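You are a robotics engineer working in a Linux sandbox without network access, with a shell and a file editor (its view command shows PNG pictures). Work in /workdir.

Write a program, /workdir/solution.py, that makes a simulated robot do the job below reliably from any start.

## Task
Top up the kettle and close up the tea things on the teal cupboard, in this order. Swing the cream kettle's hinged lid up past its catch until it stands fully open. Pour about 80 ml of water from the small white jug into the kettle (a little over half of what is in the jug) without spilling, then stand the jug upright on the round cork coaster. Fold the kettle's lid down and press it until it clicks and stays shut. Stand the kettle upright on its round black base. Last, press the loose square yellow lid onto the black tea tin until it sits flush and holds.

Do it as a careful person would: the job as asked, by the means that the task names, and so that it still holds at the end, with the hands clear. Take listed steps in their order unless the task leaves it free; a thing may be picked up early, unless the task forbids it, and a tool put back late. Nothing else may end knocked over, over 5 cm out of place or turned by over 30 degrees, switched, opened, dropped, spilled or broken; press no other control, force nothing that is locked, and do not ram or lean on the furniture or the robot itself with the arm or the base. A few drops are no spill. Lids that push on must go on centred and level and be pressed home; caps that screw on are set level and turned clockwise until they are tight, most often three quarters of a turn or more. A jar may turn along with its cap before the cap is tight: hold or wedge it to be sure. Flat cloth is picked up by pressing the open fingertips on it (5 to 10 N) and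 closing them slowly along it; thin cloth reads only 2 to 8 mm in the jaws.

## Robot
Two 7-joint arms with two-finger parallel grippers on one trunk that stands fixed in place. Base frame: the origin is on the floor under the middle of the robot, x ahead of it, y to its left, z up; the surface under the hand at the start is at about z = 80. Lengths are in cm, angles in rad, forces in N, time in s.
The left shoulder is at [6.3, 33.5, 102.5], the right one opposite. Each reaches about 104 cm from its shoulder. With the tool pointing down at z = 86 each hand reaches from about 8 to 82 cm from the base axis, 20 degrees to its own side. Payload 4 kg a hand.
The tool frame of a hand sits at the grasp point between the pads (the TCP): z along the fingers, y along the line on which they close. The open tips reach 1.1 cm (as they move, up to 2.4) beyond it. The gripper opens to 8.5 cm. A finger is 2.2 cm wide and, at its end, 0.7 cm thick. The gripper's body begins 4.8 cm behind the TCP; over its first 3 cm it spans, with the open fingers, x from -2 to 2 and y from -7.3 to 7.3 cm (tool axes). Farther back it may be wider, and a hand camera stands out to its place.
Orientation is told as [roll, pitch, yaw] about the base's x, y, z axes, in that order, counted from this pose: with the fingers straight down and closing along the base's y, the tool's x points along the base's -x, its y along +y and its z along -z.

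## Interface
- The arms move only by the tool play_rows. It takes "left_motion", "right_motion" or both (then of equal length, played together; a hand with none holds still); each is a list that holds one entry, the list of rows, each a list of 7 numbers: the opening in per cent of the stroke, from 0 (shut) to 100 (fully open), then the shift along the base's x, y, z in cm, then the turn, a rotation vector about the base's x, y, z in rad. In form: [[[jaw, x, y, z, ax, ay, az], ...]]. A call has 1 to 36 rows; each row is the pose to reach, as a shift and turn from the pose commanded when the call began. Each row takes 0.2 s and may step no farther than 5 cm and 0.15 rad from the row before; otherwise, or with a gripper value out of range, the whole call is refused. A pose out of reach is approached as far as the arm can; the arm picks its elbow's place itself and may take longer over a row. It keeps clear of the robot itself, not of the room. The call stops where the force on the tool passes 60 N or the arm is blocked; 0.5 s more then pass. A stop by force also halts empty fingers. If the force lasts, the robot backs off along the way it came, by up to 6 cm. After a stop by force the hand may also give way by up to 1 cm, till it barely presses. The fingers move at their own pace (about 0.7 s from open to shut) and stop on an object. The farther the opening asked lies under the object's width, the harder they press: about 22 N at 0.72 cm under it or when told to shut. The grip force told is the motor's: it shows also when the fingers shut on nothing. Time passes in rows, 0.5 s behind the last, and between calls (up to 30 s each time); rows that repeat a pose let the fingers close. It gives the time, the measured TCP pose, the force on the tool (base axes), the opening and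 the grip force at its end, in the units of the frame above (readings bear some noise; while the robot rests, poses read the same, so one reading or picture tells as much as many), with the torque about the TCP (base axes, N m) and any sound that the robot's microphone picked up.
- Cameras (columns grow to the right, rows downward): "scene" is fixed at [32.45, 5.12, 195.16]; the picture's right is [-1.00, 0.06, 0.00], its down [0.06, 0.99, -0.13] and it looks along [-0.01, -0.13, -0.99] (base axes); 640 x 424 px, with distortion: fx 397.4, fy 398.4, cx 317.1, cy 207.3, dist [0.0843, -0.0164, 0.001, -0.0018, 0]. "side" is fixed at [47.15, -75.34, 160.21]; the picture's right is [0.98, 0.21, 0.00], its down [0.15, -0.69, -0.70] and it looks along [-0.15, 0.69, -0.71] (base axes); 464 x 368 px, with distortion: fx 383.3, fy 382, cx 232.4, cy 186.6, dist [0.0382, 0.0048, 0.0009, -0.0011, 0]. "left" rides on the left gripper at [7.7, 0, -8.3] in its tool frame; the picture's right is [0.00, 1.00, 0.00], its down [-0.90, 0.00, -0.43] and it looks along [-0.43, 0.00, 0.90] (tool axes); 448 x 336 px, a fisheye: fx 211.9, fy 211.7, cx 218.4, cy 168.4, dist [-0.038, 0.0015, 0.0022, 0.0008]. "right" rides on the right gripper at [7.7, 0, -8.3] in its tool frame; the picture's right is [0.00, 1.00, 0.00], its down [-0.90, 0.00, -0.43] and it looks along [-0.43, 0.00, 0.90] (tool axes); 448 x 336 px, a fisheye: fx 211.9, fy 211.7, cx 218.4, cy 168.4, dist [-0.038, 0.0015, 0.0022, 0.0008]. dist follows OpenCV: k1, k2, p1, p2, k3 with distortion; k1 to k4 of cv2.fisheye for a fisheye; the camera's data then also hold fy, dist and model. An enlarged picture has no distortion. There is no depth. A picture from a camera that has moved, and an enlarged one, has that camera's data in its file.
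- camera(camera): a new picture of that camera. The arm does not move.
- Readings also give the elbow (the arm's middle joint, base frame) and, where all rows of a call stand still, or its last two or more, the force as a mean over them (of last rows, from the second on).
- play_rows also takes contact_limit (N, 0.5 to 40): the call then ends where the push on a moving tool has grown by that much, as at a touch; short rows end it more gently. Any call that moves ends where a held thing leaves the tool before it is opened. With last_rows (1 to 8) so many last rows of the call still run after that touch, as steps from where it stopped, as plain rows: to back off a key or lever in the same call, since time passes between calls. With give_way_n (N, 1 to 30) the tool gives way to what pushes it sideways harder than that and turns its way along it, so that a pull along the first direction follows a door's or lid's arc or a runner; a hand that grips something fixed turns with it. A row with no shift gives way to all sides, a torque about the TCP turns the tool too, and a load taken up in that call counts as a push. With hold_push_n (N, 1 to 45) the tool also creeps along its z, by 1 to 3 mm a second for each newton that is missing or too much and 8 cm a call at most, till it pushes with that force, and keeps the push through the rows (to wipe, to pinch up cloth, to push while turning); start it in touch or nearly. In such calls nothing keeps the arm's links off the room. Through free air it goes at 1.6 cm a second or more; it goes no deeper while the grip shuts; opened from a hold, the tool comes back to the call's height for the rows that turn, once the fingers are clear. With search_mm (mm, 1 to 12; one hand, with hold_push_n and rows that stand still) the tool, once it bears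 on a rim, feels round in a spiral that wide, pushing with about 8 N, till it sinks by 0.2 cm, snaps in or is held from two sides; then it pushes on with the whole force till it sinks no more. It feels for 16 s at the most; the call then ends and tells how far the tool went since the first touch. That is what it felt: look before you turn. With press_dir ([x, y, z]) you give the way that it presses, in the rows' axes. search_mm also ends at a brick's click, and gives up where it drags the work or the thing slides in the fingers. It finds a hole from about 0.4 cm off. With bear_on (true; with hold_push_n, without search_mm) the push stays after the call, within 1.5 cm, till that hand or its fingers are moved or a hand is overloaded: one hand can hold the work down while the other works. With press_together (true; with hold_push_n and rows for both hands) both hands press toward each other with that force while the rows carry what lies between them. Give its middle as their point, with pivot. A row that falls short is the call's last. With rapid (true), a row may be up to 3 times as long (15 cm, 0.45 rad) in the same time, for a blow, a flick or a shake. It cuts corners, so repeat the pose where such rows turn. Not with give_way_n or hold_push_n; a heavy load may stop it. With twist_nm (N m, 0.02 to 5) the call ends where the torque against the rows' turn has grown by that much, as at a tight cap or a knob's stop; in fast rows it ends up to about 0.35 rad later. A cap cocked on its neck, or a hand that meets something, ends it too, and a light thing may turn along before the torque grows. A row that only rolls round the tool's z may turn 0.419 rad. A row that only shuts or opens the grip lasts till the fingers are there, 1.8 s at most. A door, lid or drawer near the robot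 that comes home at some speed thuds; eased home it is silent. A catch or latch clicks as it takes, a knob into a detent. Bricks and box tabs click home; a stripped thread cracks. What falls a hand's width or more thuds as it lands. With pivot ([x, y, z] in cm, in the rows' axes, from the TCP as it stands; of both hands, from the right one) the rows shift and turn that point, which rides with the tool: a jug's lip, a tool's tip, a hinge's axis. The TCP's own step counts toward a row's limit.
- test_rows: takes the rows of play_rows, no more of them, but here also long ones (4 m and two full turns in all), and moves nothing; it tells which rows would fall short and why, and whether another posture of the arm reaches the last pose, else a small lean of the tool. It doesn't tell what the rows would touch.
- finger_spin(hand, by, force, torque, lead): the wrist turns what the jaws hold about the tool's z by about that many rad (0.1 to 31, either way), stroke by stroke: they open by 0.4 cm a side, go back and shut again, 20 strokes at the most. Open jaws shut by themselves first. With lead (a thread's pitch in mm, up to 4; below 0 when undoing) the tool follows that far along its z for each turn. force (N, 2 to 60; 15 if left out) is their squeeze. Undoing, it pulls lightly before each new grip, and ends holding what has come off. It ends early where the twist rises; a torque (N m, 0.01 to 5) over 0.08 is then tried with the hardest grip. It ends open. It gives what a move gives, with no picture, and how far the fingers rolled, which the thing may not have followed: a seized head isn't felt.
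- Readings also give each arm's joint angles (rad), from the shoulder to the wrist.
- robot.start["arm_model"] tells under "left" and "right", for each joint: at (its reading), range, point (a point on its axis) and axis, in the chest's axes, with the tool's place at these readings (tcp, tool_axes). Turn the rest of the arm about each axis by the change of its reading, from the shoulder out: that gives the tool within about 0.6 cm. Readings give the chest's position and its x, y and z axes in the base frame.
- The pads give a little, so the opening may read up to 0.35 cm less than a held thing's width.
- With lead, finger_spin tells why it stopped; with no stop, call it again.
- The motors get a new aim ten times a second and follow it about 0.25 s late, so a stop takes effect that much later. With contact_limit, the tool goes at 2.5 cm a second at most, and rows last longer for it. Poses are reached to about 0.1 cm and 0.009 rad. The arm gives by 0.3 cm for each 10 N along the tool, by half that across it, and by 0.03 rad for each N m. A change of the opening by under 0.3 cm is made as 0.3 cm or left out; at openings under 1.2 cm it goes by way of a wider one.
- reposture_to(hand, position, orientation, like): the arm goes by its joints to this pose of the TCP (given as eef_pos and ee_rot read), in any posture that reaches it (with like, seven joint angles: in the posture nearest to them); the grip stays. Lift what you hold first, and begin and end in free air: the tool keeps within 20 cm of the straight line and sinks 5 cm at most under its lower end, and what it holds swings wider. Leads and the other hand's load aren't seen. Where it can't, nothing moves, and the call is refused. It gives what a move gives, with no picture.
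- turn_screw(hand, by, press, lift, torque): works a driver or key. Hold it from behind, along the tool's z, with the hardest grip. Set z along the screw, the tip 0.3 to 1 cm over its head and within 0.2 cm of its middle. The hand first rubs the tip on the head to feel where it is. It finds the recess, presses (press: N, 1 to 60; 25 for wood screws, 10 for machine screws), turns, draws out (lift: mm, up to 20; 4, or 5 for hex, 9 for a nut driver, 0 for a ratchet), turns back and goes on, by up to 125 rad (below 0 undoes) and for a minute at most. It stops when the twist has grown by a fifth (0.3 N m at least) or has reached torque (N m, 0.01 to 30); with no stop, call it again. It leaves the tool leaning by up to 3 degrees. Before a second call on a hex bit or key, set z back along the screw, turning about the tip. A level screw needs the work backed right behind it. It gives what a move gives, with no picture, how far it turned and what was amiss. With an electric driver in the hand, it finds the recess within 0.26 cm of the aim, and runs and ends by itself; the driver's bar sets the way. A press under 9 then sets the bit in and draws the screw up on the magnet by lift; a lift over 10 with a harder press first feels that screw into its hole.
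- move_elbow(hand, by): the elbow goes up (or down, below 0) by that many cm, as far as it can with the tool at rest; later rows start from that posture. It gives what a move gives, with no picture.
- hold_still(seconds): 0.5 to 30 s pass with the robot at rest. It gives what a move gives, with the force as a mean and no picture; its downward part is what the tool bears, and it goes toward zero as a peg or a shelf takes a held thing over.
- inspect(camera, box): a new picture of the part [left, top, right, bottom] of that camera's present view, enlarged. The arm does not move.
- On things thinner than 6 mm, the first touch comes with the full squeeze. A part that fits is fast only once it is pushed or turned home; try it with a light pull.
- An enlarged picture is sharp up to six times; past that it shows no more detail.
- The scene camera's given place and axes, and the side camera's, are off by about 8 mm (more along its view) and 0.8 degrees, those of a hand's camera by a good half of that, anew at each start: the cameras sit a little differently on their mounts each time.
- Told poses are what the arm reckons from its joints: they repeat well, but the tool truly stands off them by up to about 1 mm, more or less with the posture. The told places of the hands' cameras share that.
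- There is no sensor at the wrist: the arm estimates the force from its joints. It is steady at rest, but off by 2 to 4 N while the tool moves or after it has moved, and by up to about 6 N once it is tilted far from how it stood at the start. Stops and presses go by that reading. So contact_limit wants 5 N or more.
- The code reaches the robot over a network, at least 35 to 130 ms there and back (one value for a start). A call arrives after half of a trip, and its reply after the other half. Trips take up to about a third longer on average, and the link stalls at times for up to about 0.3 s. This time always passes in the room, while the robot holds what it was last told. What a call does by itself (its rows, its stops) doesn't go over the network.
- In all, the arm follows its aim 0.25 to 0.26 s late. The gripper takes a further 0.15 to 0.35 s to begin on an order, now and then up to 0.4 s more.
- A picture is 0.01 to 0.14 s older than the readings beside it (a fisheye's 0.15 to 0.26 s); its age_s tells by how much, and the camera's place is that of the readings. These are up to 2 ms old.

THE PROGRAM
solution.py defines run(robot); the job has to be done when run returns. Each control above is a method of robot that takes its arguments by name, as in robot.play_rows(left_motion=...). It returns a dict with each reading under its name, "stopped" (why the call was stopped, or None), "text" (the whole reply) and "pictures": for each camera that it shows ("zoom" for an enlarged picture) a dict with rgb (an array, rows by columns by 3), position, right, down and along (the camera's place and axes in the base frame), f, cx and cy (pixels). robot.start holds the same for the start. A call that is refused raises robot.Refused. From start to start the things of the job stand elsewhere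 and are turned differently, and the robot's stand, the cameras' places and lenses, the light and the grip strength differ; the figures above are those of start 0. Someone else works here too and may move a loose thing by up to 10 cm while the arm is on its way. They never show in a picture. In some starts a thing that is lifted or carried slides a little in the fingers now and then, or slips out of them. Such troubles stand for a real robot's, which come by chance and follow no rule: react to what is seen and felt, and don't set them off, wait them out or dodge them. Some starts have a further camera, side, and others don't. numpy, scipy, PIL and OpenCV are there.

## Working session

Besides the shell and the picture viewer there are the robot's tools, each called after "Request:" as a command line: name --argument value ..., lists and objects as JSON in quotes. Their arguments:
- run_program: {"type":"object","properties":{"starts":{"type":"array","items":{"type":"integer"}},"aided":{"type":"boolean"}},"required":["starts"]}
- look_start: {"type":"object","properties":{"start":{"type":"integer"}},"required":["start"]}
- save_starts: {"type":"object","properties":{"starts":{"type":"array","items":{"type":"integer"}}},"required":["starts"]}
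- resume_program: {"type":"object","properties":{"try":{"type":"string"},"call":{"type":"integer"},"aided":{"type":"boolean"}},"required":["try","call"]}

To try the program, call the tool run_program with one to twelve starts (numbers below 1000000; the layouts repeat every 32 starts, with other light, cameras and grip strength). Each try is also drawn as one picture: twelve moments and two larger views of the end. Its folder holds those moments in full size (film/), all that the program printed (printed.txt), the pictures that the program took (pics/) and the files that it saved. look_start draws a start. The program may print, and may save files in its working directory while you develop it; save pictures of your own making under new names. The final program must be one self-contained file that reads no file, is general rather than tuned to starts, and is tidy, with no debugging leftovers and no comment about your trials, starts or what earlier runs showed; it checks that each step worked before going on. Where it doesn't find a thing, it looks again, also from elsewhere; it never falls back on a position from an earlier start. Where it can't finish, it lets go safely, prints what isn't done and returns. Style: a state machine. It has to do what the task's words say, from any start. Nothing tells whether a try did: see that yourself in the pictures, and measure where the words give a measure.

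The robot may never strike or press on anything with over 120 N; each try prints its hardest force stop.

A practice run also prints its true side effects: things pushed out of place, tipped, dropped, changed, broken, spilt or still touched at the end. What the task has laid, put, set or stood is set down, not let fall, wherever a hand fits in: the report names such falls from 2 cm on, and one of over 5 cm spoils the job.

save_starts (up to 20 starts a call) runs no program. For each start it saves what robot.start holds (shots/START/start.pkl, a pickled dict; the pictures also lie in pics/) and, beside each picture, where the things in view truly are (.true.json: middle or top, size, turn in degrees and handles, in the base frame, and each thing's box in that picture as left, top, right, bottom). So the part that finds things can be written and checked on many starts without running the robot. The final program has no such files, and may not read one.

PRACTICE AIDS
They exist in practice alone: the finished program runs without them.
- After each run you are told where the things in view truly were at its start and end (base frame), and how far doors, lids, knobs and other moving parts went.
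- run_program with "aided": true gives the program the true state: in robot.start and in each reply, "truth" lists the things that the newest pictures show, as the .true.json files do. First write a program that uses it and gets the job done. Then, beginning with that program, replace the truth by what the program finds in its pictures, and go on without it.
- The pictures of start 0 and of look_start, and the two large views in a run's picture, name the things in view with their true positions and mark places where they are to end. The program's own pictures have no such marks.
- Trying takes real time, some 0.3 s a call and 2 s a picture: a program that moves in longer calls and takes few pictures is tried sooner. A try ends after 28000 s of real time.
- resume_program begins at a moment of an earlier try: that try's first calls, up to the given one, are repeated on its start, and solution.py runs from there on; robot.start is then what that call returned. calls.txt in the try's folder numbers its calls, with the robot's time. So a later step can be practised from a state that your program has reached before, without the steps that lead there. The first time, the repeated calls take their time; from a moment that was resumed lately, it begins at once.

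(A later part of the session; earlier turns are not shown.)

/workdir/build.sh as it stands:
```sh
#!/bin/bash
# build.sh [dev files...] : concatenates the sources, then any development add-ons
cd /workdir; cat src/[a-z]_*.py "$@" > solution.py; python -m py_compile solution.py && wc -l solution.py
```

View /workdir/runs/041_start165/film.png

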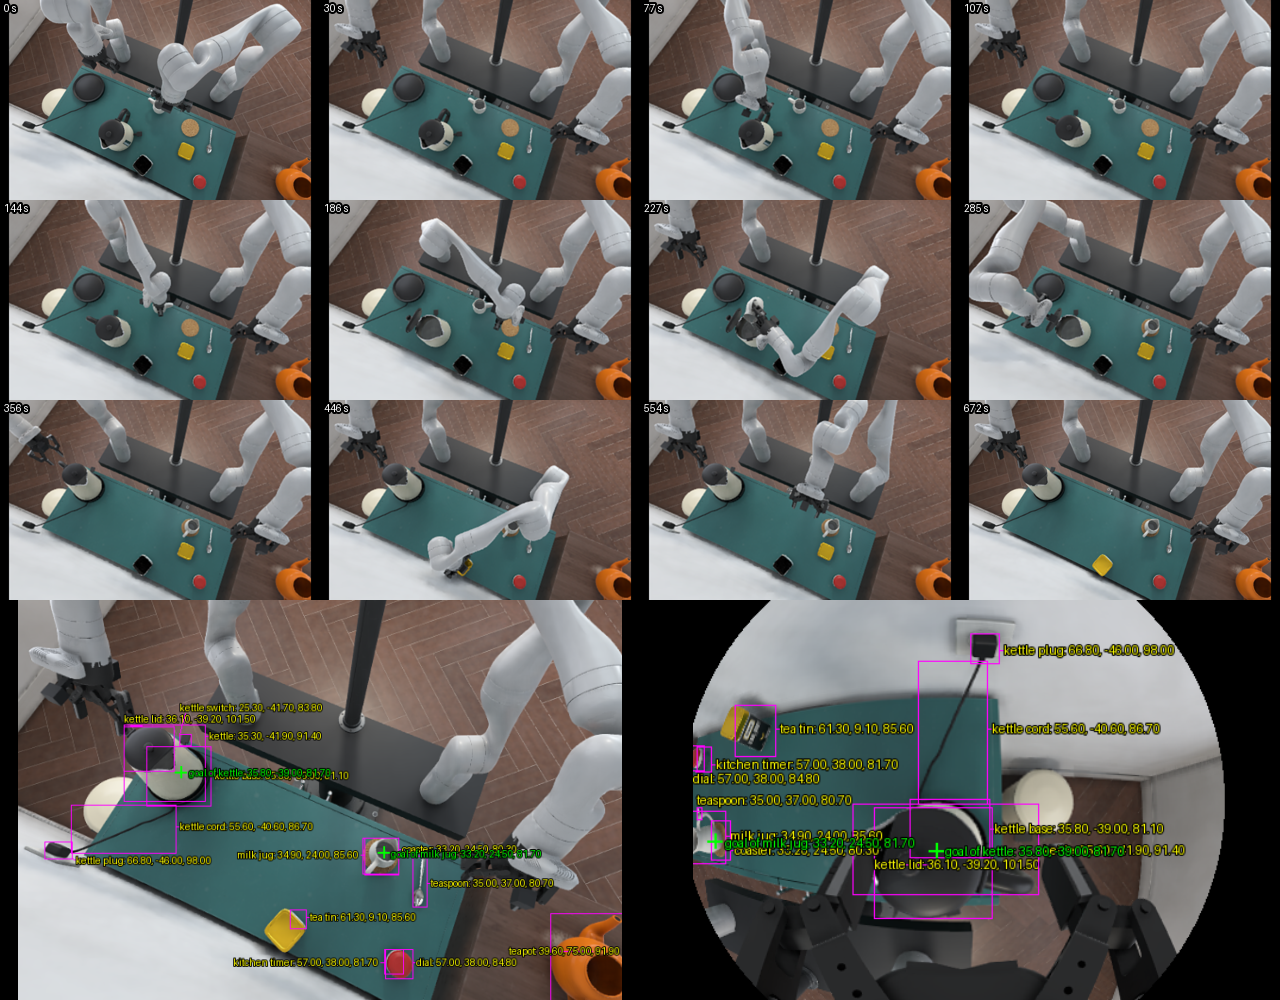

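```bash
cd /workdir; ls runs/041_start165 runs/041_start165/film; tail -130 runs/041_start165/calls.txt | cut -c1-170 | head -60; cat dev/spy.py | head -80
```

```text
runs/041_start165:
calls.txt
film
film.png
pics
printed.txt
solution.py

runs/041_start165/film:
00_0s.png
01_30s.png
02_77s.png
03_107s.png
04_144s.png
05_186s.png
06_227s.png
07_285s.png
08_356s.png
09_446s.png
10_554s.png
11_672s.png
208 443.2 s inspect
209 444.7 s play_rows
210 446.4 s play_rows
211 448.8 s play_rows
212 448.9 s inspect
213 450.5 s play_rows
214 452.3 s play_rows
215 453.6 s play_rows
216 453.6 s inspect
217 455.1 s play_rows
218 456.9 s play_rows
219 458.4 s play_rows
220 458.5 s inspect
221 459.9 s play_rows
222 461.7 s play_rows
223 463.3 s play_rows
224 463.3 s inspect
225 464.8 s play_rows
226 466.6 s play_rows
227 469.4 s play_rows
228 469.5 s inspect
229 471.1 s play_rows
230 472.9 s play_rows
231 474.6 s play_rows
232 474.6 s inspect
233 476.1 s play_rows
234 477.8 s play_rows
235 479.3 s play_rows
236 479.3 s inspect
237 480.8 s play_rows
238 482.5 s play_rows
239 484.4 s play_rows
240 484.4 s inspect
241 485.9 s play_rows
242 487.7 s play_rows
243 489.0 s play_rows
244 489.0 s inspect
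245 490.5 s play_rows
246 492.3 s play_rows
247 494.4 s play_rows
248 494.4 s inspect
249 495.9 s play_rows
250 497.6 s play_rows
251 499.3 s play_rows
252 499.4 s inspect
253 500.8 s play_rows
254 502.6 s play_rows
255 504.5 s play_rows
256 504.6 s inspect
257 506.1 s play_rows
258 507.8 s play_rows
259 510.7 s play_rows
260 510.7 s inspect
261 512.4 s play_rows
262 514.1 s play_rows
263 515.6 s play_rows
264 515.7 s inspect
265 517.1 s play_rows
266 518.9 s play_rows
267 520.4 s play_rows


# development spy: saves pictures and states, and compares with the truth where there is any
import pickle, time, sys, copy
np.set_printoptions(precision=2,suppress=True,linewidth=200)
def pp(P): return '(%.1f %.1f %.1f y%.0f t%.0f)'%(P[0,3],P[1,3],P[2,3],np.degrees(yaw_of(P)),np.degrees(tilt_of(P)))
NAMES=dict(kettle=('kettle',(3.1,0,9.8)),jug=('milk jug',(1.8,0,5)),coaster=('coaster',(0,0,.3)),base=('kettle base',(0,0,1.13)),tin=('tea tin',(0,0,5.63)),lid=('lid',(0,0,.9)),timer=('kitchen timer',(0,0,1.7)),spoon=('teaspoon',(0,0,.7)),plug=('kettle plug',(0,0,0)))
def true_pose(T,name):
    n,c=NAMES[name]
    if name=='base' and 'electric kettle base' in T: return standing(*T['electric kettle base']['top'][:2])
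    if n not in T: return None
    t=T[n]; P=shift(*t['centre'])@turn(z=np.radians(t['yaw']) if name not in('coaster','base','plug') else 0)
    if name=='kettle': P=P@turn(y=-np.radians(t['tilt']))
    return P@shift(*-np.array(c))
#END_TRUTH
LOG=open('log.txt','w')
def log(*a): print(*a,file=LOG,flush=True)
PlainEyes,PlainJob,plain_run=Eyes,Job,run
class Eyes(PlainEyes):
    def __init__(s,world,planner,controls):
        super().__init__(world,planner,controls); s.c=controls; s.truth={t['name']:t for t in controls.robot.start.get('truth') or []}; s.n=0; s.calls=0; s.fresh=set()
        call=controls.call
        def spy(control,**a):
            s.calls+=1; r=call(control,**a)
            if r.get('truth'): s.fresh={t['name'] for t in r['truth']}; s.truth.update({t['name']:t for t in r['truth']})
            for l in r['text'].split('\n'):
                if not l.startswith(('left_','right_','chest','time_s','truth')) and 'joints allow' not in l and 'so far' not in l and control not in('camera','inspect') and l.strip(): log('     ~',s.calls,l[:170])
            if control in('camera','inspect'):
                s.pic=(a['camera'],list(r['pictures'].values())[0]); f=sys._getframe(1); names=[]; name=''
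                while f: names.append(f.f_code.co_name); name=name or (f.f_locals.get('name') if f.f_code.co_name=='close_up' else ''); f=f.f_back
                s.tag=next((t for k,t in(('calibrate','finger'),('hold_on','held_'+name),('correction','correction_'+name),('confirm','confirm_'+name),('study','study_'+name),('survey','survey')) if k in names),'other'); s.keep(s.tag,guess=s.world.poses.get(name))
            return r
        controls.call=spy
    def keep(s,tag,**more):
        cam,p=s.pic
        pickle.dump(dict(cam=cam,pic=p,tag=tag,tools={h:s.c.pose(h) for h in SIDES},gap={h:s.c.gap(h) for h in SIDES},joints=dict(s.planner.joints),truth=dict(s.truth),poses=dict(s.world.poses),open=s.world.kettle_open,state=s.job.state,mount=s.mounts.get(cam),**more),open('pic%03d_%s.pkl'%(s.n,tag),'wb')); s.n+=1
    def versus(s,name,P,more=''):
        T=true_pose(s.truth,name); out=''
        if T is not None:
            c=NAMES[name][1]; d=apply(P,c)-apply(T,c); a=np.degrees(yaw_of(inverse(T)@P)); a=(a+45)%90-45 if name in('lid','tin') else 0 if name in('base','coaster') else a; tt=s.truth.get(NAMES[name][0],{}).get('tilt',0)
            out='err %s y%.0f true tilt %d'%(d,a,tt)+(' !!' if np.linalg.norm(d[:2])>.5 or abs(a)>4 or abs(np.degrees(tilt_of(P))-tt)>3 else '')
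        log('   %03d'%(s.n-1),s.pic[0][0],s.tag,pp(P),more,out)
    def accept(s,name,found): s.versus(name,found.pose,'s%.2f/%d'%found[1:]); super().accept(name,found)
    def hold_on(s,name,hand):
        g=s.world.poses[name]; SUP.clear(); h=super().hold_on(name,hand); d,a=apart(g,s.world.poses[name]); s.versus(name,s.world.poses[name],'moved %.1f/%.0f gap %.2f s%s'%(d,np.degrees(a),s.c.gap(hand),'+'.join(SUP))); return h
SUP=[]; _locate_held=locate_held
def locate_held(*a):
    r=_locate_held(*a); SUP.append('%.2f/%d'%r[1:]); return r
_water_seen=water_seen
def water_seen(*a):
    r=_water_seen(*a); log('   water',r and round(r)); return r
STATES=[n for n in vars(PlainJob) if list(vars(PlainJob)).index(n)>=list(vars(PlainJob)).index('survey') and callable(vars(PlainJob)[n])]
class Job(PlainJob):
    def __init__(s,robot):
        super().__init__(robot); s.eyes.job=s; globals()['JOB']=s; s.state=None
        for n in STATES:
            def w(f=getattr(s,n),n=n):
                s.state=n; log('%s call %d t%.0f'%(n,s.eyes.calls,s.controls.readings['time_s']))
                pickle.dump(dict(state=n,job={k:v for k,v in vars(s).items() if k not in STATES+['world','planner','controls','choices','eyes']},world=vars(s.world),mounts=s.eyes.mounts,lenses=s.eyes.lenses,openings=s.controls.openings,heard=s.controls.heard,readings={k:v for k,v in s.controls.readings.items() if k!='pictures'},truth=s.eyes.truth),open('state%03d.pkl'%s.eyes.calls,'wb'))
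                try: return f()
                except Trouble as t: log('  TROUBLE',t); raise
            setattr(s,n,w)
def restore(robot,path):
    S=pickle.load(open(path,'rb')); robot.start={**S['readings'],**robot.start}; job=Job(robot)
    vars(job).update(S['job']); vars(job.world).update(S['world']); job.eyes.mounts,job.eyes.lenses,job.eyes.truth=S['mounts'],S['lenses'],S['truth']; job.controls.openings,job.controls.heard=S['openings'],S['heard']
    for h in SIDES: job.planner.joints[h]=np.array(robot.start[h+'_joint angles'])
    return job,S['state']
```

```bash
cd /workdir; cp solution.py keep_041.py; ./build.sh dev/spy.py; cat src/e_vision.py
```

```text
1840 solution.py
# ----------------------------------------------------------------------------- how the things look

# Weights on the logarithms of red, green and blue that make a material stand out from what is round it.
DARK, LIGHT, GREY, CORK, YELLOW = (0.8, -1.6, 0), (0.6, 0, 0.4), (2, -2, 0), (0.7, 0, -0.7), (0.4, 0.4, -0.8)
Part = namedtuple("Part", "rings points normals tone")


def solid(rings, tone=None):
    """A surface through rings of points, capped at both ends. One without a tone only hides things."""
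    rings = np.asarray(rings, float)
    caps = [(ring + ring.mean(axis=0))[None] / 2 for ring in rings[[0, -1]]]
    points = np.repeat(np.concatenate([caps[0], rings, caps[1]]), 2, axis=0)[1:-1]
    normals = np.cross(np.roll(points, -1, axis=1) - np.roll(points, 1, axis=1), np.gradient(points, axis=0))
    return Part(rings, points[1:-1], unit(normals)[1:-1], tone)


def round_rings(profile, beak=((0, 1), (0, 0)), beak_width=1.0, chord=-99.0):
    """Rings of the given heights and radii, drawn out to a beak or cut off by a chord on the side of -x."""
    angles = circle(48)
    bulge = np.maximum(0, 1 - np.hypot(angles - np.pi, 0.1) / beak_width) ** 2 / (1 - 0.1 / beak_width) ** 2
    return np.array([np.c_[np.maximum(chord, radii * np.cos(angles)), radii * np.sin(angles), np.full(48, height)]
                     for height, radius in profile for radii in [radius + np.interp(height, *beak) * bulge]])


def square_rings(profile, straight):
    """Rings of the given heights and half widths, with straight sides of a half length and round corners."""
    ways = np.c_[np.cos(circle(64)), np.sin(circle(64))]
    rings = []
    for height, half in profile:
        square = half * ways / abs(ways).max(axis=1, keepdims=True)
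        core = square.clip(-straight, straight)
        rings.append(np.c_[core + (half - straight) * unit(square - core), np.full(64, height)])
    return np.array(rings)


def tube_rings(path, half_width, half_thickness):
    """Oval rings along a smooth curve through points (x, z)."""
    path = CubicSpline(np.arange(len(path)), path)(np.linspace(0, len(path) - 1, 3 * len(path) - 2))
    centres = np.insert(path, 1, 0, axis=1)
    across = np.cross(unit(np.gradient(centres, axis=0)), (0, 1, 0))
    cosines, sines = np.cos(circle(12))[:, None], np.sin(circle(12))[:, None]
    return centres[:, None] + half_width * cosines * (0, 1, 0) + half_thickness * sines * across[:, None]


JUG_PROFILE = ((0, 2.68), (1.25, 3.13), (2.25, 3.44), (3.0, 3.68), (3.75, 3.77), (4.5, 3.7), (5.4, 3.52), (6.25, 3.32),
               (7.25, 3.11), (8.25, 2.98), (9.0, 3.01), (9.95, 3.13), (10.13, 3.04))
JUG_HANDLE = [(3.23, 8.19), (5.0, 8.89), (6.57, 7.97), (7.07, 6.3), (6.21, 4.59), (4.99, 3.39), (3.72, 2.73)]
KETTLE_PROFILE = [(z, np.interp(z, (1.6, 7.6, 19.7), (7.92, 7.38, 5.98))) for z in np.linspace(1.6, 19.7, 16)]
KETTLE_LID = round_rings([(19.2, 5.1), (19.8, 5.83), (20.07, 5.83), (20.42, 4.6), (20.7, 2.0)], chord=-4.3)
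KETTLE_PARTS = [
    solid(round_rings(KETTLE_PROFILE, ((15.5, 19.7), (0, 2.18)), 0.67), LIGHT),
    solid(round_rings([(19.3, 5.58), (19.32, 5.58)], ((0, 1), (2.1, 2.1)), 0.66), DARK),
    solid(tube_rings([(6.8, 17.8), (8.7, 18.0), (10.55, 17.6), (11.7, 16.2), (12.1, 13), (12.3, 9.5), (12.1, 6.3),
                      (11.0, 4.9), (9.7, 4.45), (8.0, 4.2)], 1.13, 1.28), DARK)]
SHAPES = {
    "kettle": KETTLE_PARTS + [solid(KETTLE_LID[1:], DARK)],
    "open kettle": KETTLE_PARTS + [solid(apply(turn(y=LID_SWING, about=HINGE), KETTLE_LID), DARK)],
    "jug": [solid(round_rings(JUG_PROFILE, ((7.5, 10), (0, 0.85)), 0.74), LIGHT),
            solid(tube_rings(JUG_HANDLE, 0.68, 0.48), LIGHT)],
    "coaster": [solid(round_rings([(0.13, 5.0), (0.6, 5.0)]), CORK)],
    "base": [solid(round_rings([(0.3, 9.05), (2.3, 8.93)]), DARK)],
    "laden base": [solid(round_rings([(0.5, 8.95), (2.3, 8.93)]), GREY)],
    "lid": [solid(square_rings([(0.05, 3.96), (0.75, 3.96), (0.77, 3.83), (1.53, 3.83), (1.76, 3.64)], 2.34), YELLOW)],
    "tin": [solid(square_rings([(11.23, 3.57), (11.25, 3.57)], 2.14), DARK),
            solid(square_rings([(0, 3.7), (9.5, 3.7)], 2.2))],
    "plug": [solid(square_rings([(0.8, 2.2), (2.8, 2.2)], 1.5), DARK)],
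}
# The pale strips on the open fingers' sides, in the tool frame.
PADS = [solid([[(x, side * 4.73 + y, z) for y, z in np.r_[
    np.linspace((0.255, -2.5), (0.255, 0.2), 20), np.linspace((-0.255, 0.2), (-0.255, -2.5), 20),
    np.linspace((-0.2, -2.57), (0.2, -2.57), 8)]] for x in (1.099, 1.1)], LIGHT) for side in (-1, 1)]


def hand_outline(gap):
    """Convex pieces that cover the fingers and the palm in the tool frame, each as its corners."""
    tip, knuckle = 2.4 - 1.3 * (gap / 8.5) ** 2, 6.0 + 1.3 * gap / 8.5
    sections = [(tip, 1.15, gap / 2, gap / 2 + 0.8), (tip - 3.7, 1.15, gap / 2, gap / 2 + 1.4),
                (tip - 4.6, 1.5, gap / 2 - 0.3, knuckle), (-8.5, 2.0, 1.0, knuckle)]
    corners = [[(x, y, z) for x in (-half, half) for y in (inner, outer)] for z, half, inner, outer in sections]
    pieces = [np.array(near + far) * (1, side, 1) for near, far in zip(corners, corners[1:]) for side in (-1, 1)]
    palm = [(x, y, z) for x, z in ((2, -4.8), (-2, -4.8), (3.8, -9), (-2, -9)) for y in (-3.5, 3.5)]
    return pieces + [np.array(palm)]


def robot_pieces(planner, hand, tool, gap):
    """Convex pieces that cover the fingers of a hand and the whole other arm."""
    ball = unit(np.array([way for way in product((-1, 0, 1), repeat=3) if any(way)], float))
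    return ([apply(tool, corners) for corners in hand_outline(gap)]
            + [centre + 1.15 * radius * ball for centre, radius in zip(*planner.body(OTHER[hand]))])


def pieces_of(shape, pose):
    """A shape as convex pieces, each with its tone."""
    return [(apply(pose, part.rings[index:index + 2].reshape(-1, 3)), part.tone)
            for part in shape for index in range(len(part.rings) - 1)]


# ----------------------------------------------------------------------------- pictures

CAMERA_MOUNT = rigid(np.array([[0, 1, 0], [-0.9024, 0, -0.4309], [-0.4309, 0, 0.9024]]).T, (7.7, 0, -8.4))
PAD_BOXES = ((90, 180, 170, 290), (265, 180, 345, 290))
FISHEYE_RADIUS = 215


class View:
    """A picture, the pose of its camera, and convex pieces of the robot that hide things in it."""

    def __init__(self, picture, pose, blockers=()):
        self.pose, self.eye, self.blockers = pose, pose[:3, 3], [(piece, None) for piece in blockers]
        self.focal, self.centre = picture["f"], np.array([picture["cx"], picture["cy"]])
        self.fisheye = picture.get("dist")
        self.size = np.array(picture["rgb"].shape[1::-1])
        self.logs = cv2.GaussianBlur(np.log(picture["rgb"] + np.float32(12)), (0, 0), 0.8)

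    def project(self, points):
        local = (points - self.eye) @ self.pose[:3, :3]
        if self.fisheye is None:
            return local[..., :2] / np.maximum(local[..., 2:], 1e-2) * self.focal + self.centre
        angle = np.arctan2(np.linalg.norm(local[..., :2], axis=-1), local[..., 2])[..., None]
        bent = angle * np.polyval(np.r_[self.fisheye[::-1], 1], angle ** 2)
        return unit(local[..., :2]) * bent * self.focal + self.centre

    def colours(self, pixels):
        """The logarithms of the colours at a table of pixels."""
        return cv2.remap(self.logs, pixels.astype(np.float32), None, cv2.INTER_LINEAR, borderMode=cv2.BORDER_REPLICATE)

    def cover(self, pixels, pieces):
        """The distance and the tone of the nearest piece at each pixel."""
        pieces = list(pieces) + self.blockers
        starts = np.cumsum([0] + [len(corners) for corners, _ in pieces])
        corners = np.vstack([corners for corners, _ in pieces])
        middles = np.add.reduceat(corners, starts[:-1]) / np.diff(starts)[:, None] - self.eye
        depths = np.linalg.norm(middles, axis=1)
        drawn = self.project(corners).clip(-9999, 9999).round().astype(np.int32)
        labels = np.full(self.size[::-1], len(pieces), np.int32)
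        for index in np.argsort(-depths):
            if middles[index] @ self.pose[:3, 2] > 1:
                cv2.fillConvexPoly(labels, cv2.convexHull(drawn[starts[index]:starts[index + 1]]), int(index))
        columns, rows = np.moveaxis(pixels.clip(0, self.size - 1).round().astype(int), -1, 0)
        table = np.array([(depth + 1.5, *tone) if tone else (depth, 0, 0, 0)
                          for depth, (_, tone) in zip(depths, pieces)] + [(np.inf, 0, 0, 0)])
        return table[labels[rows, columns], 0], table[labels[rows, columns], 1:]

    def frames(self, pixels):
        inside = ((pixels > 3) & (pixels < self.size - 4)).all(axis=-1)
        return inside & ((self.fisheye is None) | (np.linalg.norm(pixels - self.centre, axis=-1) < FISHEYE_RADIUS))

    def outline(self, shape, pose, others=()):
        """The points on a shape's outline that can be seen, their outward normals and their tones."""
        eye, found = apply(inverse(pose), self.eye), []
        for part in (part for part in shape if part.tone):
            facing = (part.normals * (eye - part.points)).sum(axis=-1, keepdims=True)
            table = np.concatenate([part.points, part.normals, facing], axis=-1)
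            for first, second in ((table[:-1], table[1:]), (table[1::2], np.roll(table[1::2], 1, axis=1))):
                crossing = first[..., 6] * second[..., 6] < 0
                first, second = first[crossing], second[crossing]
                between = first + (second - first) * first[:, 6:] / (first[:, 6:] - second[:, 6:])
                found.append(np.c_[between[:, :3], unit(between[:, 3:6]), np.tile(part.tone, (len(between), 1))])
        points, normals, tones = np.hsplit(np.vstack(found), 3)
        distances = np.linalg.norm(points - eye, axis=1)
        margins = (0.08 + 2 * distances / self.focal)[:, None] * normals
        pixels = self.project(apply(pose, [points + margins, points - margins]))
        depths, (outer, inner) = self.cover(pixels, pieces_of(shape, pose) + list(others))
        seen = np.flatnonzero(self.frames(pixels[0]) & (depths[0] > distances) & (outer != tones).any(axis=1)
                              & ((inner == tones).all(axis=1) | np.isinf(depths[1])))
        spacing = 0.06 * np.ptp(points, axis=0).max() ** 0.6 / np.linalg.norm(points.mean(axis=0) - eye)
        cells = np.c_[unit(points - eye) / spacing, tones][seen].round()
        seen = seen[np.unique(cells, axis=0, return_index=True)[1]]
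        return points[seen], normals[seen], tones[seen]

    def contrast(self, outline, poses, width):
        """For each pose, how many points of an outline have their tone inside and another outside."""
        points, normals, tones = outline
        if not len(points):
            return np.zeros(len(poses))
        inner, outer = (self.colours(self.project(apply(poses, points + side * width * normals))) for side in (-1, 1))
        return (((inner - outer) * tones).sum(axis=-1) / 0.4).clip(-0.5, 1).sum(axis=1)

    def edges(self, outline, pose, reach):
        """The edge within reach of each point of an outline: its pixel, its normal in cm per pixel, its strength."""
        points, normals, tones = outline
        pixels = self.project(apply(pose, points))
        out = (self.project(apply(pose, points + 0.01 * normals)) - pixels) / 0.01
        tangents = unit(np.cross(normals, points - apply(inverse(pose), self.eye)))
        along = unit(self.project(apply(pose, points + 0.01 * tangents)) - pixels)
        out -= along * (out * along).sum(axis=1, keepdims=True)
        scale = np.linalg.norm(out, axis=1, keepdims=True)
        pitch = np.maximum(reach * scale / 10, 0.4)
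        step = unit(out) * pitch
        line = pixels[:, None] + np.arange(-14, 15)[:, None] * step[:, None]
        colours = sum(self.colours(line + side * along[:, None]) for side in (-1.5, 0, 1.5))
        profile = (colours * tones[:, None]).sum(axis=-1)
        fall = -gaussian_filter1d(profile, 1.5, order=1)[:, 3:-3] * np.hypot(1.25, 1.2 / pitch)
        peaks = (fall[:, 1:-1] >= fall[:, :-2]) & (fall[:, 1:-1] > fall[:, 2:])
        best = (peaks * np.minimum(fall[:, 1:-1], 0.5) * np.hanning(35)[7:-7]).argmax(axis=1)
        before, peak, after = np.take_along_axis(fall, best[:, None] + np.arange(3), axis=1).T
        found = (peak >= before) & (peak > after)
        where = best - 10 + 0.5 * (before - after) / np.where(found, before + after - 2 * peak, np.inf)
        return pixels + where[:, None] * step, unit(out) / scale, peak * found


# ----------------------------------------------------------------------------- fitting shapes to pictures

Fit = namedtuple("Fit", "pose support count")
STILL = (0, 1)


def moved(pose, frame, change):
    """A pose after shifts and turns (six numbers, or rows of them) in another frame."""
    change = np.asarray(change, float)
    motion = np.tile(np.eye(4), change.shape[:-1] + (1, 1))
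    motion[..., :3, :3], motion[..., :3, 3] = Rotation.from_rotvec(change[..., 3:]).as_matrix(), change[..., :3]
    return frame @ motion @ inverse(frame) @ pose


def best_pose(views, shape, guess, poses, width, others=()):
    """Of poses near a guess, the one whose outline stands out best, and how well it does."""
    outlines = [view.outline(shape, guess, others) for view in views]
    scores = sum(view.contrast(outline, poses, width) for view, outline in zip(views, outlines))
    return poses[scores.argmax()], scores.max() / (sum(len(outline[0]) for outline in outlines) + 20)


def fit(views, shape, guess, frame, leeway, others=(), start=None, reaches=(0.6, 0.35, 0.2, 0.12), weight=0.4):
    """Move a shape, by about its leeway along and round the axes of a frame, until its outline lies on edges."""
    pose = guess if start is None else start
    motion = inverse(frame) @ pose @ inverse(guess) @ frame
    leeway = np.array(leeway) + 1e-9
    change = (np.r_[motion[:3, 3], rotation_between(np.eye(4), motion)] / leeway).clip(-9, 9)
    for reach in reaches:
        outlines = [(view, view.outline(shape, pose, others)) for view in views]
        found = [(view, outline[0], *view.edges(outline, pose, reach)) for view, outline in outlines if len(outline[0])]
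        if not found:
            return Fit(pose, 0.0, 0)
        trust = np.concatenate([(strength / 0.2 - 0.3).clip(0, 1) for *_, strength in found])
        pixel_sizes = np.concatenate([np.linalg.norm(normals, axis=1) for *_, normals, _ in found])
        spread = np.hypot(reach / 2.5, 0.5 * pixel_sizes)
        for _ in range(5):
            poses = moved(guess, frame, (change + np.r_[np.zeros((1, 6)), 0.01 * np.eye(6)]) * leeway)
            errors = np.hstack([((view.project(apply(poses, points)) - pixels) * normals).sum(axis=-1)
                                for view, points, pixels, normals, _ in found]) / spread
            slopes, weights = (errors[1:] - errors[0]) / 0.01, weight * trust / (1 + errors[0] ** 2) ** 2
            weighted = slopes * weights
            change = change - np.linalg.solve(weighted @ slopes.T + np.eye(6), weighted @ errors[0] + change)
        pose = moved(guess, frame, change * leeway)
    return Fit(pose, (trust * (abs(errors[0]) < 2)).mean(), len(trust))


def grid(*spans):
    """All combinations of six changes, each given as its extent to either side and its step."""
    values = [np.arange(-round(extent / step), round(extent / step) + 0.5) * step for extent, step in spans]
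    return np.array(list(product(*values)))


def leeway_of(shape, pose, length, angle):
    """The frame in which a standing thing may be off, and by how much. One raised on another may lean too."""
    frame = shift(*apply(pose, (0, 0, shape[0].rings[..., 2].max())))
    raised, turns = pose[2, 3] > TABLE + 1, np.ptp(np.linalg.norm(shape[0].rings[-1], axis=1)) > 0.01
    return frame, np.array([length, length, raised * length / 4, raised * angle / 3, raised * angle / 3, turns * angle])


def locate(views, shape, guess, others):
    """Fit a thing that stands near a guess."""
    frame, leeway = leeway_of(shape, guess, 2.0, 0.3)
    start = guess
    for width, changes in ((0.4, grid((2.4, 0.4), (2.4, 0.4), STILL, STILL, STILL, (leeway[5], 0.1))),
                           (0.3, grid((0.6, 0.3), (0.6, 0.3), STILL, *[(1.6 * leeway[3], 0.04)] * 2, STILL)),
                           (0.2, grid((0.6, 0.2), (0.6, 0.2), STILL, STILL, STILL, (0.6 * leeway[5], 0.04)))):
        poses = moved(start, leeway_of(shape, start, 0, 0)[0], changes)
        start, _ = best_pose(views, shape, start, poses, width, others)
    return fit(views, shape, guess, frame, leeway, others, start, (0.5, 0.35, 0.2, 0.12))


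def relocate(views, shape, guess, others):
    """Fit a thing that has most likely stayed where it was."""
    stayed = fit(views, shape, guess, *leeway_of(shape, guess, 0.25, 0.04), others, reaches=(0.4, 0.3, 0.2, 0.12))
    strayed = locate(views, shape, guess, others)
    return strayed if strayed.support > stayed.support + 0.15 else stayed


def scan(views, shape, guesses, extent, turning=STILL, others=()):
    """Each guess, shifted along its x and y and turned to where the shape stands out best. The best come first."""
    changes = grid((extent, 0.8), (extent, 0.8), STILL, STILL, STILL, turning)
    found = [best_pose(views, shape, guess, moved(guess, guess, changes), 0.6, others) for guess in guesses]
    return [pose for pose, _ in sorted(found, key=lambda entry: -entry[1])]


def merit(found):
    return found.support * found.count ** 0.3


def search(views, shape, spots, others, vacant):
    """Fit a thing that stands on a vacant place round one of the spots, turned any way."""
    places = list(filter(vacant, scan(views, shape, spots, 4.8, STILL, others)))
    guesses = [scan(views, shape, [place @ turn(z=angle) for angle in circle(10)], 1.6, (0.3, 0.1), others)[0]
               for place in places[:5]]
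    return [locate(views, shape, guess, others) for guess in guesses]


def teal_share(views, spots, others):
    """For a table of spots on the top, the share of the views that show teal there. Steep views count most."""
    seen = teal = 1e-9
    for view in views:
        pixels = view.project(spots)
        weights = view.frames(pixels) * np.isinf(view.cover(pixels, others)[0]) * unit(view.eye - spots)[..., 2] ** 3
        seen, teal = seen + weights, teal + weights * (view.colours(pixels) @ (-1, 1, 0) > 0.2)
    return np.where(seen > 0.01, teal / seen, np.nan)


def cylinders_over(spots, taken):
    """Cylinders that cover the spots taken by unknown things, which count as about as high as they are wide."""
    depths, cylinders = 0.5 * cv2.distanceTransform(taken.astype(np.uint8), cv2.DIST_L2, 3), []
    while depths.max() > 0.6 and len(cylinders) < 16:
        depth, spot = depths.max(), spots[np.unravel_index(depths.argmax(), depths.shape)]
        cylinders.append((*spot[:2], depth + 1.3, 0, min(2 * depth, 6)))
        depths[np.linalg.norm(spots - spot, axis=-1) < depth + 0.8] = 0
    return cylinders


def locate_held(views, shape, guess, tool, swivel, rock):
    """Fit a thing that may have slid along the pads, swivelled between them and rocked, by about those angles."""
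    leeway = np.array([0.5, 0.2, 0.5, rock, swivel, rock])
    poses = moved(guess, tool, np.random.default_rng(0).normal(size=(5000, 6)) * leeway)
    scores = sum(view.contrast(view.outline(shape, guess), poses, 0.3) for view in views)
    return max((fit(views, shape, guess, tool, leeway, (), start, (0.4, 0.3, 0.2, 0.12))
                for start in [guess, *poses[np.argsort(-scores)[:8]]]), key=merit)


def fit_mount(views, tool, mount):
    """The camera's pose on the tool, from pictures of the open fingers."""
    camera, start = tool @ mount, tool
    for spans in ([(2.0, 0.1), (2.0, 0.1), (2.4, 0.8)], [(0.1, 0.05), (0.1, 0.05), (3.0, 0.05)]):
        start, _ = best_pose(views, PADS, start, moved(start, tool, grid(*spans, STILL, STILL, STILL)), 0.1)
    seen = fit(views, PADS, tool, camera, [0.5] * 3 + [0.008] * 3, (), start, (0.25, 0.15, 0.08, 0.04, 0.03, 0.03), 1.0)
    return inverse(seen.pose) @ camera if seen.support > 0.4 else mount
```

Request:
run_program --starts '[165,169]' --aided true

```text
start 165: the program ran to its end; ended at 453 s after 195 calls; force stops 0; side effects: none; picture: runs/042_start165/film.png
truly, at the start (base frame, cm): kettle lid middle [53.4, -9.7, 99.9], turned to -0.0 degrees (shut 0.0, open 82.0); milk jug middle [29.9, 2.3, 85.0], turned -100.0 degrees; kettle middle [50.6, -9.6, 89.8], turned 180.0 degrees; coaster middle [33.2, 24.5, 80.3], turned 106.0 degrees; electric kettle base top [35.8, -39.0, 81.7], turned 22.0 degrees; tea tin middle [61.3, 9.1, 85.6], turned -19.0 degrees; kettle switch middle [48.2, 0.1, 82.2], turned to -0.0 degrees (shut 0.0, open 14.0); lid middle [46.0, 27.0, 80.9], turned 0.0 degrees; kettle base middle [35.8, -39.0, 81.1], turned -68.0 degrees
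truly, at the end (base frame, cm): kettle lid middle [36.0, -39.0, 101.5], turned to -0.0 degrees (shut 0.0, open 82.0); milk jug middle [31.7, 25.6, 85.6], turned 147.0 degrees; kettle middle [35.9, -41.8, 91.4], turned -90.0 degrees; coaster middle [33.2, 24.5, 80.3], turned 106.0 degrees; electric kettle base top [35.8, -39.0, 81.7], turned 22.0 degrees; tea tin middle [61.4, 9.1, 85.6], turned -19.0 degrees; kettle plug middle [66.8, -46.0, 98.0], turned -90.0 degrees; kettle cord middle [55.6, -40.6, 86.7]; kettle switch middle [26.3, -44.2, 83.8], turned to 0.0 degrees (shut 0.0, open 14.0); kettle base middle [35.8, -39.0, 81.1], turned -68.0 degrees; teaspoon middle [35.0, 37.0, 80.7], turned 10.0 degrees; dial middle [57.0, 38.0, 84.8], turned to 0.0 degrees (shut 0.0, open 355.0); kitchen timer middle [57.0, 38.0, 81.7], turned -90.0 degrees; teapot middle [39.6, 75.0, 91.9], turned 0.0 degrees
truly, parts that move: kettle lid turns from 0 (shut) to 82 (open) degrees: -0 at the start, -0 to 82 on the way, -0 at the end; kettle switch turns from 0 (shut) to 14 (open) degrees: -0 at the start, -0 to -0 on the way, 0 at the end; dial turns from 0 (shut) to 355 (open) degrees: 0 at the start, 0 to 0 on the way, 0 at the end; left tea cupboard door turns from 0 (shut) to 108 (open) degrees: 0 at the start, 0 to 0 on the way, 0 at the end

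start 169: the program ran to its end; ended at 647 s after 257 calls; force stops 0; side effects: none; picture: runs/042_start169/film.png
truly, at the start (base frame, cm): kettle lid middle [64.3, -14.9, 99.9], turned to -0.0 degrees (shut 0.0, open 82.0); milk jug middle [41.4, 4.5, 85.0], turned 107.0 degrees; kettle middle [61.8, -16.1, 89.8], turned -154.0 degrees; coaster middle [36.9, 20.9, 80.3], turned -166.0 degrees; electric kettle base top [62.1, -46.7, 81.7], turned -33.0 degrees; tea tin middle [62.5, 1.8, 85.6], turned -19.0 degrees; lid middle [51.0, 22.0, 80.9], turned 0.0 degrees
truly, at the end (base frame, cm): kettle lid middle [62.4, -46.7, 101.5], turned to -0.0 degrees (shut 0.0, open 82.0); milk jug middle [38.5, 20.0, 85.6], turned -33.0 degrees; kettle middle [61.6, -49.4, 91.4], turned -105.0 degrees; coaster middle [36.9, 20.8, 80.3], turned -166.0 degrees; electric kettle base top [62.1, -46.7, 81.7], turned -33.0 degrees; tea tin middle [62.5, 1.7, 85.6], turned -19.0 degrees; kettle switch middle [51.7, -49.2, 83.8], turned to 0.0 degrees (shut 0.0, open 14.0); teaspoon middle [40.0, 32.0, 80.7], turned 10.0 degrees; teapot middle [44.6, 70.0, 91.9], turned 0.0 degrees; kettle plug middle [71.8, -51.0, 98.0], turned -90.0 degrees; dial middle [62.0, 33.0, 84.8], turned to 0.0 degrees (shut 0.0, open 355.0); kitchen timer middle [62.0, 33.0, 81.7], turned -90.0 degrees; kettle base middle [62.1, -46.7, 81.1], turned -123.0 degrees
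truly, parts that move: kettle lid turns from 0 (shut) to 82 (open) degrees: -0 at the start, -0 to 82 on the way, -0 at the end; dial turns from 0 (shut) to 355 (open) degrees: 0 at the start, 0 to 0 on the way, 0 at the end; kettle switch turns from 0 (shut) to 14 (open) degrees: -0 at the start, -0 to -0 on the way, 0 at the end; left tea cupboard door turns from 0 (shut) to 108 (open) degrees: 0 at the start, 0 to 0 on the way, 0 at the end
take_jug: found no way to take the jug
take_jug: found no way to take the jug
pour: the jug has slid in the fingers
```

```bash
cd /workdir; ls -la --time-style=full-iso runs/042_start165/state000.pkl runs/042_start165/film.png runs/042_start169/state000.pkl runs/042_start169/film.png; sed -n '/^set_lid/,$p' runs/042_start165/log.txt | cut -c1-170; echo; cut -c1-170 runs/042_start169/log.txt
```

```text
-rw-r--r-- 1 agent agent 1514142 1970-01-01 00:00:00.000000000 +0000 runs/042_start165/film.png
-rw-r--r-- 1 agent agent    5439 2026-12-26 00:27:24.575316828 +0000 runs/042_start165/state000.pkl
-rw-r--r-- 1 agent agent 1318146 1970-01-01 00:00:00.000000000 +0000 runs/042_start169/film.png
-rw-r--r-- 1 agent agent    5107 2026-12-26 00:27:24.551346518 +0000 runs/042_start169/state000.pkl
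set_lid call 145 t361
   040 l study_lid (46.1 26.9 80.0 y90 t0) s0.80/101 err [ 0.08 -0.07  0.  ] y-0 true tilt 0
   041 l study_tin (61.4 9.1 80.0 y72 t0) s0.98/64 err [ 0.1  -0.02  0.03] y1 true tilt 0
   042 l correction_lid (46.0 27.0 80.0 y90 t0) s0.98/82 err [0.04 0.01 0.  ] y-0 true tilt 0
   043 l held_lid (46.0 27.0 82.6 y90 t1) moved 0.4/1 gap 8.16 s0.89/65 err [-0.01  0.    0.01] y0 true tilt 1
   044 l correction_tin (61.3 9.2 80.0 y71 t0) s1.00/20 err [0.   0.08 0.03] y0 true tilt 0
   045 l held_lid (61.4 9.1 93.0 y-108 t1) moved 0.0/1 gap 8.16 s0.97/65 err [-0.04 -0.01 -0.06] y-0 true tilt 0
   046 l held_lid (61.3 9.2 90.3 y-109 t1) moved 0.0/1 gap 8.16 s0.97/66 err [ 0.05 -0.04  0.  ] y0 true tilt 0
   047 l confirm_lid (61.3 9.2 90.0 y-108 t1) s0.99/89 err [-0.02 -0.02  0.12] y-0 true tilt 0
press_lid call 175 t428
     ~ 179 heard: snap
   048 l study_lid (61.4 9.0 89.8 y-109 t1) s0.86/67 err [ 0.05 -0.08 -0.  ] y-0 true tilt 0
review call 185 t453
   049 l confirm_jug (33.4 24.5 80.6 y147 t0) s0.97/39 err [ 0.15 -0.13  0.  ] y-0 true tilt 0
   050 r confirm_kettle (36.1 -38.7 81.6 y-91 t0) s0.79/102 err [ 0.13 -0.05 -0.02] y-1 true tilt 0

survey call 0 t0
arrange call 21 t39
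   008 l study_jug (42.0 2.8 80.0 y107 t0) s0.98/88 err [0.11 0.04 0.  ] y-0 true tilt 0
   water 141
   009 l study_kettle (64.5 -14.7 80.0 y-154 t0) s0.85/121 err [-0.05  0.05  0.  ] y-0 true tilt 0
   010 r correction_kettle (64.6 -14.7 80.0 y-154 t0) s0.91/95 err [0.05 0.05 0.  ] y0 true tilt 0
arrange call 36 t111
   011 r study_jug (41.9 2.9 80.0 y107 t0) s0.94/80 err [-0.05  0.16  0.  ] y-0 true tilt 0
   012 r study_kettle (51.6 -12.1 80.0 y-90 t0) s0.90/82 err [0.   0.15 0.  ] y-0 true tilt 0
open_lid call 42 t122
   013 r correction_kettle (51.6 -12.0 80.0 y-90 t0) s0.85/98 err [-0.02  0.16  0.  ] y-0 true tilt 0
   014 r study_kettle (51.7 -12.1 80.0 y-90 t0) s0.91/130 err [0.07 0.11 0.  ] y-0 true tilt 0
   015 r study_coaster (36.8 21.0 80.0 y150 t0) s1.00/48 err [-0.1  0.1  0. ] y0 true tilt 0
take_jug call 57 t162
  TROUBLE found no way to take the jug
recover call 57 t162
survey call 57 t162
arrange call 72 t184
   020 l study_jug (41.9 2.8 80.0 y107 t0) s0.94/80 err [ 0.01 -0.01  0.  ] y-0 true tilt 0
   021 l study_kettle (51.5 -12.2 80.0 y-90 t0) s0.83/144 err [-0.08  0.04  0.  ] y-0 true tilt 0
take_jug call 79 t217
  TROUBLE found no way to take the jug
recover call 79 t217
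survey call 79 t217
arrange call 91 t239
   026 l study_jug (41.9 2.8 80.0 y107 t0) s0.94/78 err [0.01 0.02 0.  ] y-0 true tilt 0
   027 l study_kettle (51.5 -12.2 80.0 y-90 t0) s0.84/147 err [-0.07  0.02  0.  ] y-0 true tilt 0
take_jug call 98 t269
   028 l correction_jug (41.8 2.8 80.0 y107 t0) s0.95/93 err [-0.13  0.06  0.  ] y0 true tilt 0
   029 l held_jug (41.8 2.9 82.0 y107 t1) moved 0.1/1 gap 7.20 s1.00/52 err [ 0.04 -0.03  0.07] y0 true tilt 0
pour call 105 t292
   030 l correction_kettle (51.7 -12.2 80.0 y-90 t0) s0.78/55 err [ 0.06 -0.03  0.  ] y-0 true tilt 0
   031 l held_jug (60.4 -9.7 101.4 y14 t4) moved 0.7/4 gap 6.72 s0.50/65 err [0.2  0.17 0.6 ] y2 true tilt 10 !!
   032 l held_jug (60.6 -9.0 101.7 y13 t6) moved 0.7/6 gap 6.72 s0.61/69 err [0.13 0.06 0.17] y1 true tilt 8
  TROUBLE the jug has slid in the fingers
recover call 113 t324
     ~ 116 stopped in row 9 (left hand): the force on the tool changed by as much as was asked; the commanded pose now lies on the row's line, as far along as the tool go
survey call 123 t354
arrange call 135 t372
   037 l study_jug (42.5 5.0 80.0 y-1 t0) s0.94/77 err [ 0.07 -0.03  0.  ] y0 true tilt 0
   038 l study_kettle (51.5 -12.2 80.0 y-90 t0) s0.84/146 err [-0.1   0.03  0.  ] y-0 true tilt 0
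take_jug call 142 t401
   039 l correction_jug (42.6 5.0 80.0 y-0 t0) s0.97/92 err [0.18 0.01 0.  ] y1 true tilt 0
   040 l held_jug (42.7 4.9 81.9 y0 t0) moved 0.1/0 gap 7.17 s0.98/50 err [0.13 0.   0.05] y0 true tilt 0
pour call 149 t421
   041 l correction_kettle (51.7 -12.3 80.0 y-90 t0) s0.85/58 err [ 0.09 -0.07  0.  ] y-0 true tilt 0
   042 l held_jug (59.2 -7.3 102.2 y28 t1) moved 0.1/2 gap 7.17 s0.63/52 err [ 0.12 -0.1   0.08] y-1 true tilt 0
   043 l held_jug (59.4 -7.3 102.2 y29 t1) moved 0.1/1 gap 7.17 s0.61/52 err [ 0.03 -0.07  0.1 ] y-2 true tilt 1
set_jug call 157 t450
   044 r correction_coaster (37.1 21.0 80.0 y42 t0) s1.00/38 err [0.21 0.13 0.  ] y0 true tilt 0
   045 l held_jug (37.8 21.5 82.2 y-35 t7) moved 1.0/7 gap 6.92 s0.96/56 err [ 0.16 -0.05  0.1 ] y-0 true tilt 7
check_jug call 165 t468
   046 l study_jug (37.2 21.0 80.6 y-33 t0) s0.93/100 err [ 0.2  -0.02  0.  ] y-0 true tilt 0
   water 43
   047 l confirm_coaster (37.1 20.7 80.0 y42 t0) s1.00/30 err [ 0.17 -0.05  0.  ] y0 true tilt 0
close_lid call 172 t480
   048 r correction_kettle (51.6 -12.1 80.0 y-90 t0) s0.92/136 err [-0.    0.15  0.  ] y-0 true tilt 0
     ~ 178 heard: click
   049 r study_kettle (51.7 -11.9 80.0 y-90 t0) s0.93/85 err [0.06 0.1  0.  ] y-0 true tilt 0
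move_kettle call 183 t505
   050 r study_base (62.3 -46.6 80.0 y30 t0) s0.90/48 err [0.2  0.12 0.  ] y0 true tilt 0
   051 r correction_kettle (51.6 -11.9 80.0 y-90 t0) s0.90/73 err [-0.01  0.06  0.  ] y-0 true tilt 0
   053 r held_kettle (51.4 -14.9 87.2 y-90 t31) moved 0.7/2 gap 2.35 s0.81/98+0.81/43 err [-0.03  0.11 -0.08] y-0 true tilt 31
   054 l correction_base (62.3 -46.6 80.0 y30 t0) s0.67/27 err [0.2  0.12 0.  ] y0 true tilt 0
   055 r held_kettle (62.5 -46.1 86.8 y-104 t33) moved 0.6/1 gap 2.35 s0.76/49 err [-0.01  0.09  0.1 ] y-0 true tilt 31
     ~ 202 stopped in row 21 (right hand): the force on the tool changed by as much as was asked; the commanded pose now lies on the row's line, as far along as the tool 
check_kettle call 204 t558
   056 r study_kettle (62.5 -46.1 81.5 y-105 t1) s0.76/170 err [-0.01  0.19 -0.11] y-0 true tilt 0
   057 r confirm_base (62.2 -46.4 80.0 y30 t0) s0.65/26 err [0.06 0.26 0.  ] y0 true tilt 0
set_lid call 210 t569
   058 l study_lid (51.1 22.0 80.0 y89 t0) s0.90/97 err [0.11 0.03 0.  ] y-1 true tilt 0
   059 l study_tin (62.5 1.7 80.0 y71 t0) s0.98/64 err [ 0.   -0.05  0.03] y-0 true tilt 0
   060 l correction_lid (51.1 22.0 80.0 y90 t0) s1.00/84 err [0.06 0.04 0.  ] y0 true tilt 0
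   061 l held_lid (51.1 22.0 83.1 y90 t1) moved 0.1/1 gap 8.15 s1.00/64 err [ 0.09 -0.01  0.12] y0 true tilt 0
   062 r correction_tin (62.5 1.7 80.0 y71 t0) s1.00/23 err [ 0.   -0.05  0.03] y-0 true tilt 0
   063 l held_lid (62.4 1.7 93.1 y71 t1) moved 0.0/1 gap 8.15 s0.98/68 err [ 0.01 -0.13  0.06] y-0 true tilt 0
   064 l held_lid (62.5 1.9 90.3 y71 t3) moved 0.1/3 gap 8.15 s0.98/64 err [0.04 0.04 0.03] y-0 true tilt 1
   065 l confirm_lid (62.5 1.7 90.1 y71 t0) s0.87/88 err [0.02 0.02 0.19] y0 true tilt 0
press_lid call 237 t623
     ~ 240 heard: snap
   066 l study_lid (62.6 1.8 89.8 y72 t2) s0.92/75 err [ 0.13  0.05 -0.02] y1 true tilt 0
review call 246 t646
   067 l confirm_jug (37.0 21.0 80.6 y-33 t0) s0.94/66 err [-0.02  0.01  0.  ] y0 true tilt 0
   068 r confirm_kettle (62.6 -46.2 81.6 y-105 t1) s0.71/175 err [ 0.12  0.14 -0.06] y-0 true tilt 0
```

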